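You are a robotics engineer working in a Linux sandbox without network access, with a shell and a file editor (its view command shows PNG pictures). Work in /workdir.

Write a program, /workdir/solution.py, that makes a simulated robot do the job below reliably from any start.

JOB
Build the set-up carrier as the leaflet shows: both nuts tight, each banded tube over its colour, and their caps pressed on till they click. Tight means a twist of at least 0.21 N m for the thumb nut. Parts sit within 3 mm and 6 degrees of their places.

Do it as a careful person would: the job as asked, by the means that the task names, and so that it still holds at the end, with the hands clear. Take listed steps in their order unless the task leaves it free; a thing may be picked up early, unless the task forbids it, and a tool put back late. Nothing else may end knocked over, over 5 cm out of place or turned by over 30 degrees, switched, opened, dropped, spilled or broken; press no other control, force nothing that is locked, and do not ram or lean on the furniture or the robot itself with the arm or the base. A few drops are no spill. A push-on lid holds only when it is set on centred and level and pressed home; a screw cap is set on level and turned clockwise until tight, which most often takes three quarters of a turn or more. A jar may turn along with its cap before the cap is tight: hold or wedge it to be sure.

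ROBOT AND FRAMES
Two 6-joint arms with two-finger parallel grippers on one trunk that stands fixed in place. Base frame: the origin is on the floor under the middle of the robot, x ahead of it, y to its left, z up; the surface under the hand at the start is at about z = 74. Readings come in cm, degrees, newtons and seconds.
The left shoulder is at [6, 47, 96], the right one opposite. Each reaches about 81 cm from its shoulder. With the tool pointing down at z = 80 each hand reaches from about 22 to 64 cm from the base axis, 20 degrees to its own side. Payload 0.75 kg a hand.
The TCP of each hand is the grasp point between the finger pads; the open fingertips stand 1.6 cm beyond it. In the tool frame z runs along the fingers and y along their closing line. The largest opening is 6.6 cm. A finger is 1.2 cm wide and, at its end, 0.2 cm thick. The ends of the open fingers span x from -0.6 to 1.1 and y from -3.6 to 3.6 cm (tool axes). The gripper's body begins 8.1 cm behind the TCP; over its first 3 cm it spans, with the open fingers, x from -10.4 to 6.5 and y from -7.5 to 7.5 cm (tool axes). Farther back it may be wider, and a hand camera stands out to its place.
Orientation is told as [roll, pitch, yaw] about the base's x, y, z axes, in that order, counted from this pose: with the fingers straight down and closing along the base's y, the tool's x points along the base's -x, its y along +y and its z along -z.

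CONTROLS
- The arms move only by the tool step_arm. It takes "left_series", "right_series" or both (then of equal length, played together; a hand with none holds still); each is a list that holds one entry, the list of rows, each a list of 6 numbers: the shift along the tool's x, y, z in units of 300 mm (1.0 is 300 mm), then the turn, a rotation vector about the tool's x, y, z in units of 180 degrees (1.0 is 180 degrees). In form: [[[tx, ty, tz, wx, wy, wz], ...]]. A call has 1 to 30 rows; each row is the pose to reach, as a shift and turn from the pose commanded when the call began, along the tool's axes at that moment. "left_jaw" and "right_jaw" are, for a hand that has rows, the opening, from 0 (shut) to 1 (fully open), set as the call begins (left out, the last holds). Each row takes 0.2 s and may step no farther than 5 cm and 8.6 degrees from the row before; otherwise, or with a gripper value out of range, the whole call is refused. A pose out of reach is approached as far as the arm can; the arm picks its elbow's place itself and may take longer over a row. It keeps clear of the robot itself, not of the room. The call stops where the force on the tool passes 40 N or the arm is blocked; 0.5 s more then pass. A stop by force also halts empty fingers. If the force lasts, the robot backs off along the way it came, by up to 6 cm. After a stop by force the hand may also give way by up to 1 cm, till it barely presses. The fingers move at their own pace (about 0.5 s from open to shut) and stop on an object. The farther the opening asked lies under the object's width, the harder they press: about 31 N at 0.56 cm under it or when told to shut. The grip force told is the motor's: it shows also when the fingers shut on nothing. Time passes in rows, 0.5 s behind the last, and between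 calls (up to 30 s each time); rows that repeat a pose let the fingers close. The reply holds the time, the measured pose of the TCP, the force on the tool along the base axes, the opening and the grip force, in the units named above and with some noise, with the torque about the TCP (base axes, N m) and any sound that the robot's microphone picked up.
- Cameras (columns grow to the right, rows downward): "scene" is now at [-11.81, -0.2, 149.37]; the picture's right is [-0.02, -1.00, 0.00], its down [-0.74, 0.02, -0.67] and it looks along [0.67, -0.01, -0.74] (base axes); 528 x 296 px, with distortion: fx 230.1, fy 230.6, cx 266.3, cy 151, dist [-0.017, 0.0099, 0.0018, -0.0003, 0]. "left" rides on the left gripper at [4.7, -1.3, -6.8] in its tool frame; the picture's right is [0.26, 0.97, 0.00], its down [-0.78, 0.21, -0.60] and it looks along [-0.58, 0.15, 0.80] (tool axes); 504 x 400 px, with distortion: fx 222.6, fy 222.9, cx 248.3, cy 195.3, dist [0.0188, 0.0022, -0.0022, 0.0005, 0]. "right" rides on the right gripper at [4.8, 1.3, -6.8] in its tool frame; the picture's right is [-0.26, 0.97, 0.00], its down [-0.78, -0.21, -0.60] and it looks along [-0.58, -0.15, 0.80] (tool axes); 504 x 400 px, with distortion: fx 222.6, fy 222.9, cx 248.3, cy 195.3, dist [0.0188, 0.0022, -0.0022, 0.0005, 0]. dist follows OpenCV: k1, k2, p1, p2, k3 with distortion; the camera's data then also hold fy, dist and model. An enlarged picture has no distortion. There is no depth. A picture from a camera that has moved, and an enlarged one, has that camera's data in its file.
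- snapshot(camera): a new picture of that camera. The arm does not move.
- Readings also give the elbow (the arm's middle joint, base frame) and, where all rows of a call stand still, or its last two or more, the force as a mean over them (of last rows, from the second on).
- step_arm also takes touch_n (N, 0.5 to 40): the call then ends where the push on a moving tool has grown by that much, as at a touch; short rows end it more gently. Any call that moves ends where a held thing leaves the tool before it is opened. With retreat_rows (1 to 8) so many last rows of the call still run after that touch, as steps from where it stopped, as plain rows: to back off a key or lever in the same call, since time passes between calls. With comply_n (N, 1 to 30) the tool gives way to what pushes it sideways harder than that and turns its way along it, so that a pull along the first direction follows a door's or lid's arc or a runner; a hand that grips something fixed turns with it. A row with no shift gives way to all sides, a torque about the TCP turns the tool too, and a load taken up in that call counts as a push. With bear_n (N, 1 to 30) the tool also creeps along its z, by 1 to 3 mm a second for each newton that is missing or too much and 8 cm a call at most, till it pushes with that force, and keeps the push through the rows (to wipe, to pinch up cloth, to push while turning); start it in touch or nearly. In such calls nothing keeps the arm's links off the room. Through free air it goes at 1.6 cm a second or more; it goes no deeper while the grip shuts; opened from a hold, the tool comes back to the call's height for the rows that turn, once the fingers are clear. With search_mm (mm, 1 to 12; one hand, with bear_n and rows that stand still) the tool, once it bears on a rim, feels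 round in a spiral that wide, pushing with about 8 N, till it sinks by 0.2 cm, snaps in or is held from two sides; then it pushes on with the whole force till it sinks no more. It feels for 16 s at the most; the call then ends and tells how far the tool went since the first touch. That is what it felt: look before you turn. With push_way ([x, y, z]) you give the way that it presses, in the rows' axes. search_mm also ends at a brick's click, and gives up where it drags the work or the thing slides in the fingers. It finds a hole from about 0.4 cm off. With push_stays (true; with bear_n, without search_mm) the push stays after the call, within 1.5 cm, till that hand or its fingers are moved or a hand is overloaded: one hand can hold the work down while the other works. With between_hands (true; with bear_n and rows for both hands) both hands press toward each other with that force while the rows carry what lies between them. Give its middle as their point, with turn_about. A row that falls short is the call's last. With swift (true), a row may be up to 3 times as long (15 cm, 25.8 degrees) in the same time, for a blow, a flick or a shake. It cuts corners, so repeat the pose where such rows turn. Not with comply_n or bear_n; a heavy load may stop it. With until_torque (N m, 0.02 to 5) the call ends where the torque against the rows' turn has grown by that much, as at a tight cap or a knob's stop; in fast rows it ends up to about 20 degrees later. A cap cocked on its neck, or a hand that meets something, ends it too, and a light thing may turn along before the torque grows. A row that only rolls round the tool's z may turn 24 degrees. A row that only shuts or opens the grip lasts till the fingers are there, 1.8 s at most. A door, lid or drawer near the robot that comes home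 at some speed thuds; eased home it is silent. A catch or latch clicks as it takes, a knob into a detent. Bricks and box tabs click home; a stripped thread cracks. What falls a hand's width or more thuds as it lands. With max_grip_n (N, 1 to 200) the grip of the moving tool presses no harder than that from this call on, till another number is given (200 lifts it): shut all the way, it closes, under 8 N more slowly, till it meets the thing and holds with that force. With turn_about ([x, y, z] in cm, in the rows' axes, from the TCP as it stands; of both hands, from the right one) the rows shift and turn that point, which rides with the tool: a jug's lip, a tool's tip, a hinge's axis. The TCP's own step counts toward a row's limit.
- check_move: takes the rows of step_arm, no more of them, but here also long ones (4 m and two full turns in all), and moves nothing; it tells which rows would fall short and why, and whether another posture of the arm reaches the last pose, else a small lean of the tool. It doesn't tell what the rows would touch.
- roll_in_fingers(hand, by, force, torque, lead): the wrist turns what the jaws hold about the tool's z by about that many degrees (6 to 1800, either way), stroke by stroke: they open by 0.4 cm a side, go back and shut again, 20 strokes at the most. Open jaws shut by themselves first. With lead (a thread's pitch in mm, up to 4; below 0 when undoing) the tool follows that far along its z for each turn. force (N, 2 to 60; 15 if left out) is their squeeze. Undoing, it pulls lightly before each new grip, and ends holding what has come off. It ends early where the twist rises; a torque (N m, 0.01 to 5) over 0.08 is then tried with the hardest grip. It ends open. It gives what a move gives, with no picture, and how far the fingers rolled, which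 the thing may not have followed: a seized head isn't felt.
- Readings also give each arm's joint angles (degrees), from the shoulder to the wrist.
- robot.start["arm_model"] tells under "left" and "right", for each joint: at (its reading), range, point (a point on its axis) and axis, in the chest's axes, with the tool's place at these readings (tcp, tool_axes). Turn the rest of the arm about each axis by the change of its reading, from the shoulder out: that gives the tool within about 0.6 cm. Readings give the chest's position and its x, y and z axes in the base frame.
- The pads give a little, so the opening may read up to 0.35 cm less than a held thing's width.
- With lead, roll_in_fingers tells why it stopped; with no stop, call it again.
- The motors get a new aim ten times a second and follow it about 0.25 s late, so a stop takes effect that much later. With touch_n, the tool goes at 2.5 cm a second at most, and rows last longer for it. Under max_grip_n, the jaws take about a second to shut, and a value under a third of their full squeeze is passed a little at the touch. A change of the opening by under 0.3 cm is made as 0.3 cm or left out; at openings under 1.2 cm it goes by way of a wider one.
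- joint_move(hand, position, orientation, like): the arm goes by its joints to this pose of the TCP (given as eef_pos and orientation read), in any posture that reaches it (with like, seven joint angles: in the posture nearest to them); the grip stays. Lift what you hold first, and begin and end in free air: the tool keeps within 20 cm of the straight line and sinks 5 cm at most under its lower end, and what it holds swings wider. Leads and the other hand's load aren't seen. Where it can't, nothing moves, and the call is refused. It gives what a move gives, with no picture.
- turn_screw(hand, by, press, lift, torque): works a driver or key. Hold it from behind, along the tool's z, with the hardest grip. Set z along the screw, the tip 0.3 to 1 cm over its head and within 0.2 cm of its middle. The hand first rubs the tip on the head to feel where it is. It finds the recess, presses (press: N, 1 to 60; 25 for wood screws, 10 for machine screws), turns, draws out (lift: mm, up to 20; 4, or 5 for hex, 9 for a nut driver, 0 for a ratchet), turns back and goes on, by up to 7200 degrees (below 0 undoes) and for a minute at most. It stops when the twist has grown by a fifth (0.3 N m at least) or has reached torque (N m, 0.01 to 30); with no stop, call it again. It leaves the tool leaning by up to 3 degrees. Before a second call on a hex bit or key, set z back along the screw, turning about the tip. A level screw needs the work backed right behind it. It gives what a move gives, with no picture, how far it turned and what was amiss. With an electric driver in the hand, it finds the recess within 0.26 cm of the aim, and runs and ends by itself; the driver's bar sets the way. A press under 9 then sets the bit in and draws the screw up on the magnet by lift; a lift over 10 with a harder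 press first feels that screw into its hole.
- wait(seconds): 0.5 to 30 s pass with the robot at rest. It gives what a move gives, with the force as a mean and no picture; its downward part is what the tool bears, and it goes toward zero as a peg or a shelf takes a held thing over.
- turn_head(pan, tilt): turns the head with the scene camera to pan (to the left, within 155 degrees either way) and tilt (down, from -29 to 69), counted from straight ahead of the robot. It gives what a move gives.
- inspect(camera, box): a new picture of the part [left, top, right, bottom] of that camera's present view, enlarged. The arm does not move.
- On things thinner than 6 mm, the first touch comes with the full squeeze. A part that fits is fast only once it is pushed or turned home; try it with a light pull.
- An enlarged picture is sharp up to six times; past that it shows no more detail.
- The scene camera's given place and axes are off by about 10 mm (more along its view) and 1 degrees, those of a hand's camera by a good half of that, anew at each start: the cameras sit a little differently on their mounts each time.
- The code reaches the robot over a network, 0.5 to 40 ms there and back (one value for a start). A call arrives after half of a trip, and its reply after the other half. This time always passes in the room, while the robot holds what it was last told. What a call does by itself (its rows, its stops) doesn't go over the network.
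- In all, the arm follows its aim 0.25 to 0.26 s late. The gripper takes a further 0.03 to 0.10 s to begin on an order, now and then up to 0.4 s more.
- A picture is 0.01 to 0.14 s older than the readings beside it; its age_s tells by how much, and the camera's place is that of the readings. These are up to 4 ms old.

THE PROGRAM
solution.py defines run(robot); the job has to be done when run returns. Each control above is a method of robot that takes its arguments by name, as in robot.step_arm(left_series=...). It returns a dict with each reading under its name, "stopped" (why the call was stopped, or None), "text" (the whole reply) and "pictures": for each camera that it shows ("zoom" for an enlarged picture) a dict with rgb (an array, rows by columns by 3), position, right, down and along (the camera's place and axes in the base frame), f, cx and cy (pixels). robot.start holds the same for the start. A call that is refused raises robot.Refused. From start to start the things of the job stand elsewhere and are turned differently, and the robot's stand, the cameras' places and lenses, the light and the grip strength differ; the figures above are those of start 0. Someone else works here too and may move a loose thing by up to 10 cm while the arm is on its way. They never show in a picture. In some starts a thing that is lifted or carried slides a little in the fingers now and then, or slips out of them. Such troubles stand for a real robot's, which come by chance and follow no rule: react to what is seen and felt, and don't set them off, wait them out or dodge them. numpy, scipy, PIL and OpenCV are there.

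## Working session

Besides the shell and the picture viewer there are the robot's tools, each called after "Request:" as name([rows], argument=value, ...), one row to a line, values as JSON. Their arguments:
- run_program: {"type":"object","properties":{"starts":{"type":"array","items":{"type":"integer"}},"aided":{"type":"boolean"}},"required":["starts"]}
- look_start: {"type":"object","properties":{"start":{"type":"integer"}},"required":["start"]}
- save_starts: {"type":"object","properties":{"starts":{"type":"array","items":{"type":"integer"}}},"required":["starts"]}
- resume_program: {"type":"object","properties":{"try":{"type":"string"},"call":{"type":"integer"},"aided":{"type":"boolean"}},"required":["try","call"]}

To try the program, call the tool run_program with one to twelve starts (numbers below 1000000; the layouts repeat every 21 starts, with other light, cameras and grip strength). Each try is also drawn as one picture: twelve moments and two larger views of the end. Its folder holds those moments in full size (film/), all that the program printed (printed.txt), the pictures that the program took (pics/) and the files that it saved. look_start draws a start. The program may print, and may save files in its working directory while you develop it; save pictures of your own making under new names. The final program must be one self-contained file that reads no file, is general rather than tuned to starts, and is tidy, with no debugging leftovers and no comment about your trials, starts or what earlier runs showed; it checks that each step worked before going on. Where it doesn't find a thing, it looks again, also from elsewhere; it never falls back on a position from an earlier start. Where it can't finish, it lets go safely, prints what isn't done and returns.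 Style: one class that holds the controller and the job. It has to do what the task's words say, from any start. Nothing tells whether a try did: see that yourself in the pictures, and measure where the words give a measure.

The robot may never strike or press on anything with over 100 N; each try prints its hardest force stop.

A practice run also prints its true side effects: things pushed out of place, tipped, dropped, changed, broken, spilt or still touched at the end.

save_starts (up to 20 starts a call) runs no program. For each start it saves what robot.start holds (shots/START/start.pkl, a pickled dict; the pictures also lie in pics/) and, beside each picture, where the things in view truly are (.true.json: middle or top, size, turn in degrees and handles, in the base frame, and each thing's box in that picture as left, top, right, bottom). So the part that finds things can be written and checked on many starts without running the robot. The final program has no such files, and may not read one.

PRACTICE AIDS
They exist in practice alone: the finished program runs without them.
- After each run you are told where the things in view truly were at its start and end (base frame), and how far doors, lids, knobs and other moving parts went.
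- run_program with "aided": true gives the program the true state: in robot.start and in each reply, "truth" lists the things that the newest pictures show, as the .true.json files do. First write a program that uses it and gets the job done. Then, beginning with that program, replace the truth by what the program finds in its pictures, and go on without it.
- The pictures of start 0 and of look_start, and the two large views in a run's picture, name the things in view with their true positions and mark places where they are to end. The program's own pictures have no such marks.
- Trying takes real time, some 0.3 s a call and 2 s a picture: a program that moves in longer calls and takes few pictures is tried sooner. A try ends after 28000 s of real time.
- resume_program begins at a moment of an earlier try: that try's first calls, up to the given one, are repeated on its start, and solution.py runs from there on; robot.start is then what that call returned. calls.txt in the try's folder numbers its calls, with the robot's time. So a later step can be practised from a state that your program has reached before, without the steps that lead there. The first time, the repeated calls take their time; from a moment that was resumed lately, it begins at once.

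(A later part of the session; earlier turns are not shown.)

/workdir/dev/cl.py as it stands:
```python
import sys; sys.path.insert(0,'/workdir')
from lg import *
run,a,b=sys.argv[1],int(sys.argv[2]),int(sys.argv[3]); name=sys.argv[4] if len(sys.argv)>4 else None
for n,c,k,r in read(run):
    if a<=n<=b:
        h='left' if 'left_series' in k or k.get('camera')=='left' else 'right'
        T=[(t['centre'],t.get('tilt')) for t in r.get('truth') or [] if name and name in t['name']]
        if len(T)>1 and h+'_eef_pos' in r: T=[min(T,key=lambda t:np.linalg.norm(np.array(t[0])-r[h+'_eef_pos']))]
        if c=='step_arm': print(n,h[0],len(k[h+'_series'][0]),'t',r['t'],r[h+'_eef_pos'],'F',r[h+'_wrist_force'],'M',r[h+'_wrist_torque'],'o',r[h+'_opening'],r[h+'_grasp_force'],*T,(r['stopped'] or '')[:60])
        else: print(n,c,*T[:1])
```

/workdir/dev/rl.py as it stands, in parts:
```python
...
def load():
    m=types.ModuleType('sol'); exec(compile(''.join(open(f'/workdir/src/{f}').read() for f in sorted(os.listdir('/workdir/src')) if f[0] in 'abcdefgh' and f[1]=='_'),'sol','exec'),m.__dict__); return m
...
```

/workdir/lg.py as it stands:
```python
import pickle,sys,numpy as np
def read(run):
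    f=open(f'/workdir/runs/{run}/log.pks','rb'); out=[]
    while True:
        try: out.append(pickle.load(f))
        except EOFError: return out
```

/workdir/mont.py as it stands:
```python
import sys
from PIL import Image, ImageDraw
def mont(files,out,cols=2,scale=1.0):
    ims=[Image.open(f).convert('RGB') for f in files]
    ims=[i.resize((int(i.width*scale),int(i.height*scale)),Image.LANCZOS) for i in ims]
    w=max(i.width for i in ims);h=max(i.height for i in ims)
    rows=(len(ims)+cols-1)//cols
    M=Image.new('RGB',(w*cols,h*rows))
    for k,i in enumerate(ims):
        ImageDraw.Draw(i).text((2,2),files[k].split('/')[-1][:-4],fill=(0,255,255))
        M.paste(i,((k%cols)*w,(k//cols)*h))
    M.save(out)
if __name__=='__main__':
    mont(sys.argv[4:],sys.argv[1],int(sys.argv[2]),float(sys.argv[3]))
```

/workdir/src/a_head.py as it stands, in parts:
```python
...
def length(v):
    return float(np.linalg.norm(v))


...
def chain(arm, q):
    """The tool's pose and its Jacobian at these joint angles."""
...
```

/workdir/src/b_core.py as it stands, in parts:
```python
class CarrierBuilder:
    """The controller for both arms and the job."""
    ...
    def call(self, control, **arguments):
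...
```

View /workdir/v/m.png

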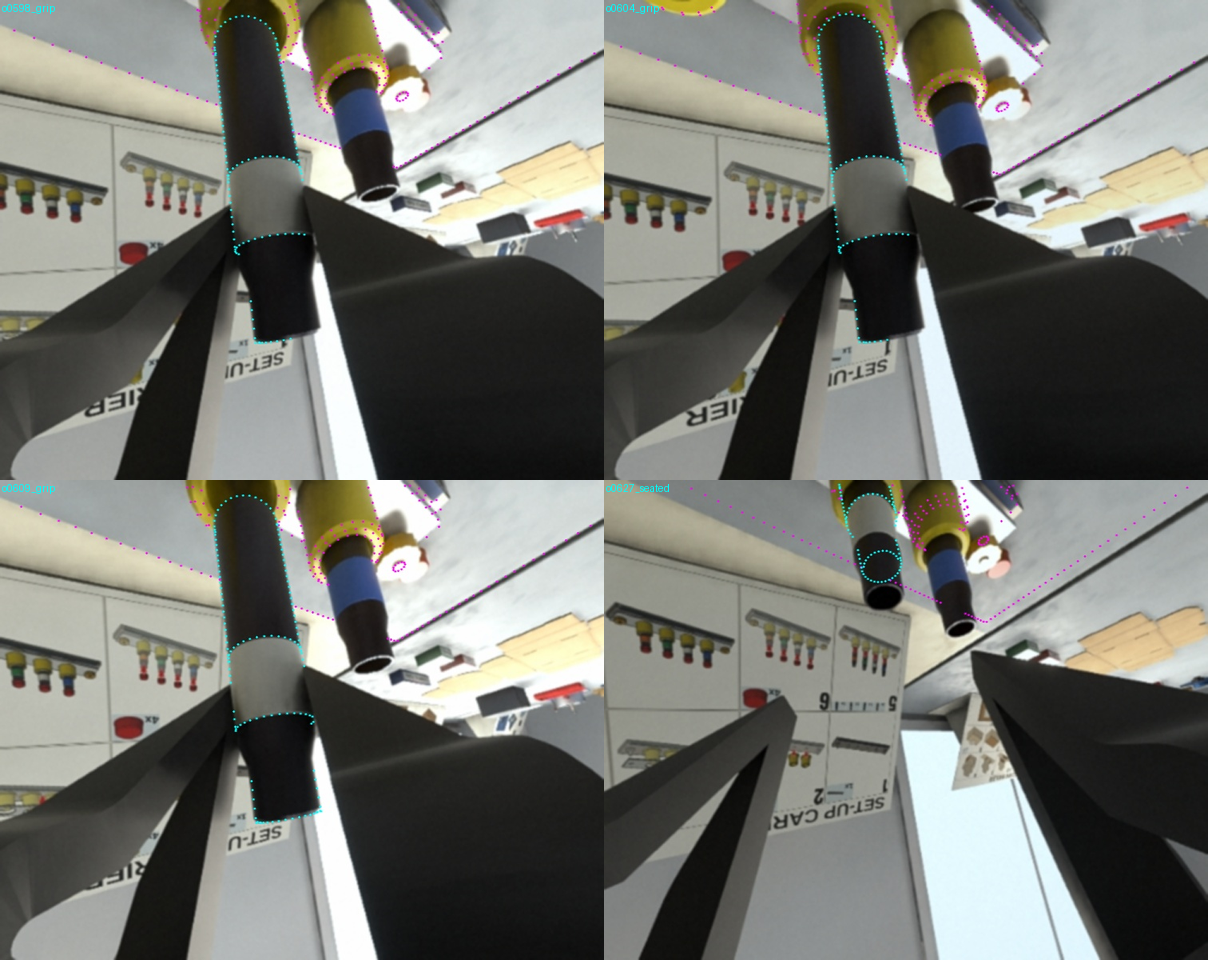

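```bash
cd /workdir && cat > dev/still.py <<'EOF'
from rl import *
import re,glob
S=load(); np=S.np; np.set_printoptions(precision=2,suppress=True,linewidth=200); R=[]
for run in sys.argv[1:]:
    L=read(run); d=S.CarrierBuilder(S.Bag(start=L[-1][3]))
    for i,c,k,r in L[:-1]:
        d.robot=S.Bag(**{c:lambda **k: r}); d.call(c)
        if c=='snapshot' and k['camera']!='scene':
            arm=getattr(d,k['camera']); p=r['pictures'][arm.name]; T=S.chain(arm,arm.q)[0]; e=(T@arm.mount)[:3,3]-p['position']
            R.append((S.length(T[:3,3]-20*T[:3,2]-arm.points[1]),S.length(e),p['age_s']))
            if S.length(e)>0.06: print(run,i,R[-1][0].__round__(1),e)
R=np.array(R)
for a,b in ((0,40),(40,50),(50,56),(56,58),(58,59),(59,59.7),(59.7,61)):
    m=(R[:,0]>a)&(R[:,0]<=b); print(a,b,m.sum(),np.percentile(R[m,1],[50,90,99,100]).round(3))
print(r.keys())
EOF
cd dev; python3 still.py 021_start136 021_start139 021_start128 021_start130| tail -24; cd ..; grep -l "grip LOST" runs/021_*/out.txt; grep -B8 -A6 "grip LOST" runs/021_*/out.txt | cut -d- -f2- | sed 's/sp \[[^]]*\]//' | cut -c1-200; grep -l "grip 458 True 0.76" runs/021_*/out.txt
```

```text
021_start130 373 37.1 [-0.07 -0.02 -0.  ]
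021_start130 378 39.6 [-0.07  0.02  0.  ]
021_start130 381 59.6 [-0.07 -0.01  0.02]
021_start130 412 58.9 [-0.04 -0.05  0.03]
021_start130 414 58.7 [-0.05 -0.02  0.03]
021_start130 422 57.7 [-0.07  0.   -0.  ]
021_start130 426 58.0 [-0.05 -0.02  0.03]
021_start130 438 58.4 [-0.    0.02  0.06]
021_start130 479 46.6 [-0.03  0.03 -0.06]
021_start130 481 47.8 [-0.04  0.06 -0.03]
021_start130 485 47.8 [-0.04  0.05 -0.03]
021_start130 490 58.2 [-0.06  0.03 -0.05]
021_start130 496 57.5 [-0.03  0.07 -0.03]
021_start130 504 58.5 [-0.03  0.05 -0.05]
021_start130 519 58.1 [-0.06 -0.02 -0.02]
021_start130 590 51.8 [-0.08 -0.01  0.04]
0 40 71 [0.04 0.07 0.09 0.1 ]
40 50 89 [0.04 0.08 0.12 0.13]
50 56 138 [0.04 0.09 0.15 0.16]
56 58 118 [0.05 0.1  0.14 0.16]
58 59 68 [0.05 0.12 0.15 0.16]
59 59.7 46 [0.04 0.07 0.51 0.8 ]
59.7 61 21 [0.03 0.07 0.08 0.08]
dict_keys(['stopped', 'text', '1.99 times; it has an f, cx and cy of its own', 'truth', 'pictures'])
runs/021_start127/out.txt
SAVED 239
===== nut 2 239 405.9
 plan nut [10.47 10.12 -0.  ] ax[-0. -0.] t0 -> left yaw-31 lean16 roll0 z1.00 st57.6 | yaw-59 lean16 roll0 z1.00 st48.0 [-16.21  -3.     0.  ] False 7.05 0.73
 plan nut [10.47 10.12 -0.  ] ax[-0. -0.] t0 -> left yaw-31 lean16 roll0 z1.00 st57.6 | yaw-59 lean16 roll0 z1.00 st48.0 [-16.21  -3.     0.  ] False 7.05 0.7
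  loose nut 1 [10.4 10.1 -0. ] ax[-0.  0.] t0 flat 0.87 0.87 ERR [ 0. -0. -0.] true t0
 plan nut [10.4 10.1 -0. ] ax[-0.  0.] t0 -> left yaw-31 lean16 roll0 z1.00 st57.6 | yaw-59 lean16 roll0 z1.00 st48.0 [-16.21  -3.     0.  ] False 7.06 0.71
  grip 246 True 0.88 0.87 o 2.88 in [0.77 0.01 1.99] d [-0.07  0.01 -0.03] [ 0.15  0.01 -0.04]  [10.51 10.07  0.06] ax[-0.1  0.1] t0 ERR [ 0.01 -0.02  0.06] true t0
   # 248 step_arm stopped in row 1 (left hand): the held thing left the tool; the commanded pose is now the measured one | 
runs/021_start127/out.txt:  grip LOST 248 0.0
  head 252 0.86
  head 253 0.8
  loose nut 1 [10.6  10.23 -0.  ] ax[-0.  0.] t0 flat 0.79 0.83 ERR [ 0.    0.03 -0.  ] true t0
 plan nut [10.6  10.23 -0.  ] ax[-0.  0.] t0 -> left yaw-31 lean16 roll0 z1.00 st57.7 | yaw-59 lean16 roll0 z1.00 st48.0 [-16.21  -3.     0.  ] False 7.03 0.73
 plan nut [10.6  10.23 -0.  ] ax[-0.  0.] t0 -> left yaw-31 lean16 roll0 z1.00 st57.7 | yaw-59 lean16 roll0 z1.00 st48.0 [-16.21  -3.     0.  ] False 7.03 0.73
  loose nut 1 [10.59 10.11 -0.  ] ax[-0. -0.] t0 flat 0.86 0.86 ERR [-0.01 -0.09 -0.  ] true t0
runs/021_start128/out.txt
```

```bash
cd /workdir && python3 dev/cl.py 021_start127 244 249 nut; python3 dev/cl.py 021_start128 452 462 white-b; sed -n '/===== tube 2/,/===== tube 3/p' runs/021_start128/out.txt | grep -E "lower|SEATED" | cut -c1-250; python3 - <<'EOF'
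from lg import *
for n,c,k,r in read('021_start136'):
    if n in (604,609): print({a:(b if a!='pictures' else {x:y for x,y in b['right'].items() if x!='rgb'}) for a,b in r.items() if a!='truth'})
EOF
```

```text
244 l 3 t 414.1 [59.6, 14.32, 77.01] F [-3.1, 2.7, 1.6] M [0.02, 0.09, 0.0] o 4.1 0.1 ([59.4, 14.1, 75.7], 0) 
245 l 5 t 415.8 [59.75, 14.22, 77.07] F [1.8, -1.7, 2.6] M [0.05, 0.16, -0.09] o 2.88 28.5 ([59.5, 14.1, 75.7], 0) 
246 snapshot ([59.5, 14.1, 75.7], 0)
247 l 3 t 417.1 [59.78, 14.21, 79.03] F [1.9, -2.3, -4.1] M [0.0, -0.09, 0.01] o 2.98 0.1 ([59.6, 14.2, 75.8], 4) 
248 l 20 t 418.3 [59.75, 14.21, 79.65] F [-3.2, 2.7, 0.6] M [-0.01, -0.11, 0.04] o 0.0 16.4 ([59.6, 14.2, 75.7], 0) stopped in row 1 (left hand): the held thing left the tool; 
249 l 4 t 419.8 [59.69, 14.25, 79.65] F [-4.7, 3.5, -0.6] M [0.06, -0.01, -0.06] o 4.32 0.0 ([59.6, 14.2, 75.7], 0) 
452 snapshot ([55.6, -4.6, 87.2], 10)
453 r 2 t 845.9 [55.08, -4.13, 92.51] F [15.4, 2.8, 3.3] M [-0.62, -0.2, 0.09] o 2.33 33.1 ([55.6, -4.6, 87.2], 10) 
454 r 1 t 846.6 [53.06, -2.06, 93.16] F [-7.2, -7.7, -2.7] M [-0.1, -0.08, 0.07] o 2.33 33.2 ([53.5, -2.3, 87.8], 8) 
455 snapshot ([52.9, -1.6, 87.8], 7)
456 r 2 t 848.1 [51.31, -0.16, 92.87] F [-11.1, -9.1, -0.5] M [0.11, -0.03, -0.08] o 2.3 33.2 ([51.7, -0.3, 87.5], 6) 
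457 r 2 t 849.1 [51.52, -0.37, 92.37] F [3.7, 8.8, 2.3] M [0.13, 0.22, -0.11] o 2.3 33.5 ([51.8, -0.3, 86.9], 2) 
458 snapshot ([51.8, -0.4, 86.6], 2)
459 r 2 t 850.7 [52.98, -2.12, 93.95] F [1.9, 4.9, -4.2] M [0.04, 0.1, -0.11] o 1.95 32.8 ([53.0, -1.6, 87.8], 6) 
460 r 1 t 851.5 [53.98, -2.93, 93.83] F [-9.7, -8.8, -1.2] M [0.02, -0.06, 0.02] o 1.95 32.6 ([54.0, -2.4, 87.7], 5) 
461 snapshot ([54.0, -2.4, 87.7], 5)
462 r 1 t 852.7 [53.58, -3.18, 93.99] F [-14.9, -13.4, -3.9] M [0.07, -0.05, 0.1] o 1.95 32.3 ([53.7, -3.0, 87.9], 5) 
  lower (-0.06 0.01 4.42|3) (0.06 0.10 3.87|3) (0.04 -0.03 3.54|1) (0.04 -0.02 2.55|2) (-0.06 -0.03 1.25|2) (-0.18 -0.11 0.07|-1)
 SEATED 482 tube True [-0.02  3.    2.61] ax[-0.2 -0. ] t0 0.79 0.79 ERR [-0.03 -0.1   0.01] true t0
{'stopped': None, 'text': 'taken', 'taken': '', 'pictures': {'position': array([46.69,  2.74, 94.34]), 'right': array([-0.546 ,  0.814 ,  0.1985]), 'down': array([ 0.3223, -0.0148,  0.9466]), 'along': array([ 0.7734,  0.5808, -0.2542]), 'f': 222.6, 'cx': 248.3, 'cy': 195.3, 'fy': 222.9, 'dist': array([ 0.0188,  0.0022, -0.0022,  0.0005,  0.    ]), 'model': 'radial', 'age_s': 0.116}}
{'stopped': None, 'text': 'taken', 'taken': '', 'pictures': {'position': array([46.87,  2.88, 94.11]), 'right': array([-0.5488,  0.8124,  0.1971]), 'down': array([ 0.3082, -0.0227,  0.9511]), 'along': array([ 0.7772,  0.5825, -0.2379]), 'f': 222.6, 'cx': 248.3, 'cy': 195.3, 'fy': 222.9, 'dist': array([ 0.0188,  0.0022, -0.0022,  0.0005,  0.    ]), 'model': 'radial', 'age_s': 0.121}}
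```

```bash
cd /workdir && sed -i 's/if S.length(e)>0.06: print(run,i,R\[-1\]\[0\].__round__(1),e)/if S.length(e)>0.17 or R[-1][0]>60.2: print(run,i,round(R[-1][0],2),e,arm.q[2]\/S.DEG)/' dev/still.py && cd dev && python3 still.py 021_start136 021_start139 021_start128 021_start130 021_start126 021_start133 | head -40; cd ..;  python3 dev/cl.py 021_start128 446 451 white-b; grep -h "  look" runs/021_*/out.txt | awk '$2>35' | cut -c1-110
```

```text
021_start136 592 60.33 [-0.05  0.   -0.02] 21.3349052351702
021_start136 598 60.49 [ 0.01 -0.   -0.  ] 17.056873643336537
021_start136 604 60.48 [0.02 0.   0.01] 17.383806095727167
021_start136 609 60.4 [-0.02 -0.02 -0.02] 19.681892919459884
021_start139 523 60.43 [-0.02  0.01  0.01] 18.674629926035625
021_start139 525 60.44 [-0.01 -0.03 -0.01] 18.313126491925722
021_start128 455 59.32 [ 0.53 -0.6  -0.02] 34.673738475601525
021_start126 260 36.76 [ 0.07  0.16 -0.03] 116.49719691611301
021_start126 378 60.42 [-0.05 -0.01  0.12] 19.461365911514367
021_start126 380 60.45 [-0.06 -0.01  0.  ] 18.726177923531488
021_start133 26 45.64 [-0.13  0.11  0.01] 93.44621149890168
021_start133 49 46.72 [-0.15  0.11 -0.04] 90.27522109478055
021_start133 51 50.59 [-0.15  0.11 -0.03] 77.93835975060009
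021_start133 58 50.73 [-0.15  0.11 -0.05] 77.45137106416678
021_start133 61 56.97 [-0.18  0.09 -0.02] 50.88514369295604
021_start133 63 57.19 [-0.16  0.11 -0.04] 49.66484065388847
021_start133 68 57.06 [-0.18  0.09 -0.07] 50.40662031379785
021_start133 72 55.57 [-0.14  0.09 -0.05] 58.094911498026
021_start133 100 57.53 [-0.16  0.06 -0.  ] 47.6845580127665
021_start133 396 60.46 [-0.03 -0.04 -0.02] 18.311498525770077
021_start133 402 60.52 [-0.03 -0.04 -0.  ] 16.213329091913472
021_start133 408 60.52 [-0.01 -0.05  0.01] 16.075463552464033
021_start133 414 60.54 [-0.02 -0.03 -0.04] 15.1975113558903
0 40 111 [0.05 0.09 0.16 0.17]
40 50 156 [0.06 0.11 0.16 0.18]
50 56 197 [0.05 0.11 0.17 0.19]
56 58 177 [0.05 0.12 0.2  0.21]
58 59 97 [0.06 0.12 0.16 0.17]
59 59.7 57 [0.04 0.07 0.43 0.8 ]
59.7 61 35 [0.05 0.08 0.12 0.13]
dict_keys(['stopped', 'text', '1.97 times; it has an f, cx and cy of its own', 'truth', 'pictures'])
446 r 6 t 837.9 [60.18, -29.98, 87.35] F [-0.2, -1.3, -5.9] M [0.07, -0.09, 0.08] o 2.37 32.8 ([60.4, -29.6, 82.3], 1) 
447 r 14 t 841.4 [55.19, -4.36, 92.5] F [-12.5, -15.7, -2.2] M [-0.13, -0.15, -0.1] o 2.31 32.6 ([55.6, -4.7, 87.2], 9) 
448 r 1 t 842.1 [55.17, -4.29, 92.39] F [19.9, 11.9, -1.2] M [-0.27, -0.13, 0.06] o 2.31 32.9 ([55.6, -4.7, 87.1], 9) 
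449 snapshot ([55.6, -4.7, 87.1], 9)
450 r 2 t 843.6 [55.0, -4.3, 92.41] F [16.2, 5.7, -2.7] M [-0.53, -0.23, -0.1] o 2.31 33.2 ([55.5, -4.7, 87.1], 10) 
451 r 1 t 844.4 [55.03, -4.21, 92.52] F [7.0, -1.2, 1.4] M [-0.73, -0.29, -0.06] o 2.31 32.9 ([55.6, -4.6, 87.2], 10) 
  look 412 r 0.76/315 [-0.6  3.1 16.8] d [-0.15  0.06 -0.2 ] [-0.14  0.2   0.15]
  look 595 r 0.06/371 [-26.1  -2.8   7.3] d [0. 0. 0.] [0. 0. 0.]
  look 603 r 0.08/375 [-26.3  -2.5   7.5] d [0. 0. 0.] [0. 0. 0.]
  look 610 r 0.11/374 [-26.1  -2.2   7.3] d [0. 0. 0.] [0. 0. 0.]
  look 616 r 0.11/370 [-26.7  -2.3   7.4] d [0. 0. 0.] [0. 0. 0.]
  look 622 r 0.05/375 [-26.1  -2.7   7.3] d [0. 0. 0.] [0. 0. 0.]
  look 630 r 0.05/373 [-26.3  -2.9   7.4] d [0. 0. 0.] [0. 0. 0.]
  look 638 r 0.10/373 [-26.2  -2.7   7.3] d [0. 0. 0.] [0. 0. 0.]
  look 645 r 0.10/375 [-25.9  -3.    7.4] d [0. 0. 0.] [0. 0. 0.]
  look 653 r 0.07/374 [-25.9  -3.    7.3] d [0. 0. 0.] [0. 0. 0.]
  look 661 r 0.08/370 [-26.1  -3.1   7.3] d [0. 0. 0.] [0. 0. 0.]
  look 669 r 0.08/376 [-25.7  -3.1   7.4] d [0. 0. 0.] [0. 0. 0.]
  look 604 r 0.82/283 [-0.5  2.6 16. ] d [-0.18 -0.14 -0.68] [-1.07  0.65  0.14]
  look 609 r 0.83/213 [-0.2  3.  16.7] d [0.16 0.28 0.87] [ 1.7   0.05 -1.84]
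  look 625 r 0.73/142 [-0.2  1.5 20.6] d [ 0.7  -0.21  1.27] [ -9.21 -11.25  14.75]
  look 627 r 0.24/168 [-0.8  0.8 22.6] d [0. 0. 0.] [0. 0. 0.]
  look 300 l 0.31/5 [-24.   29.9   1.1] d [0. 0. 0.] [0. 0. 0.]
  look 44 r 0.72/271 [ 0.5 -9.3  9. ] d [0.17 0.05 0.23] [ 0.22 -0.38 -0.02]
  look 315 l 0.34/4 [-22.3  30.7   4.2] d [0. 0. 0.] [0. 0. 0.]
  look 319 l 0.14/4 [-22.2  31.    1.1] d [0. 0. 0.] [0. 0. 0.]
```

```bash
cd /workdir && python3 mont.py v/m.png 2 0.6 runs/021_start127/o0595_look.jpg $(ls runs/021_start127/film/* | tail -4 | head -1); ls runs/021_start127/film; sed -n '/look 595/,$p' runs/021_start127/out.txt | grep -v "out of" | head -8 | cut -c1-170; python3 dev/cl.py 021_start127 584 595 cap
```

```text
00_0s.png
01_40s.png
02_89s.png
03_129s.png
04_184s.png
05_261s.png
06_420s.png
07_587s.png
08_771s.png
09_908s.png
10_1072s.png
11_1200s.png
  look 595 r 0.06/371 [-26.1  -2.8   7.3] d [0. 0. 0.] [0. 0. 0.]
  head 598 0.86
  head 599 0.81
  loose cap 1 [-21.63  -1.91  -0.8 ] ax[-29.2  -3.2] t31 TILTED 0.81 0.73 ERR [ 0.32 -0.05 -0.6 ] true t29
 plan cap [-21.63  -1.91  -0.8 ] ax[-29.2  -3.2] t31 -> right yaw7 lean47 roll-0 z0.27 st47.7 | yaw44 lean16 roll0 z13.85 st55.5 [ 0.  -9.3 12.6] True 7.84 0.35
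 plan cap [-21.63  -1.91  -0.8 ] ax[-29.2  -3.2] t31 -> right yaw7 lean47 roll-0 z0.27 st47.7 | yaw44 lean16 roll0 z13.85 st55.5 [ 0.  -9.3 12.6] True 7.84 0.34
  look 603 r 0.08/375 [-26.3  -2.5   7.5] d [0. 0. 0.] [0. 0. 0.]
  head 606 0.86
584 l 18 t 982.3 [27.58, 3.09, 82.1] F [-1.7, 1.3, -0.9] M [0.03, -0.04, 0.09] o 6.59 0.0 ([26.7, 2.1, 75.3], 29) 
585 snapshot ([26.7, 2.1, 75.3], 29)
586 l 23 t 990.8 [28.04, 49.11, 100.39] F [6.1, -0.5, 2.3] M [0.01, -0.1, -0.13] o 6.59 0.0 ([49.1, 13.3, 88.2], 0) 
587 r 30 t 997.3 [22.06, 1.42, 82.1] F [-1.1, -10.2, 2.4] M [-0.06, 0.06, -0.01] o 6.59 0.1 ([26.7, 2.1, 75.3], 29) 
588 snapshot ([26.7, 2.1, 75.3], 29)
589 r 30 t 1003.9 [27.79, -50.51, 100.25] F [5.8, -0.2, 1.5] M [0.01, -0.11, -0.04] o 6.59 0.1 ([49.0, 0.8, 88.2], 0) 
590 inspect ([26.7, 2.1, 75.3], 29)
591 inspect ([26.7, 2.1, 75.3], 29)
592 r 30 t 1012.6 [22.45, 0.59, 81.82] F [0.6, -9.9, 6.5] M [-0.02, 0.46, 0.24] o 6.59 0.1 ([26.7, 2.1, 75.3], 29) 
593 r 1 t 1013.4 [22.45, 0.61, 81.82] F [-0.1, -9.5, 5.9] M [0.04, 0.39, 0.24] o 6.59 0.0 ([26.7, 2.1, 75.3], 29) 
594 r 1 t 1014.1 [22.44, 0.63, 81.82] F [-0.2, -9.8, 6.3] M [0.03, 0.37, 0.23] o 6.59 0.2 ([26.7, 2.1, 75.3], 29) 
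595 snapshot ([26.7, 2.1, 75.3], 29)
```

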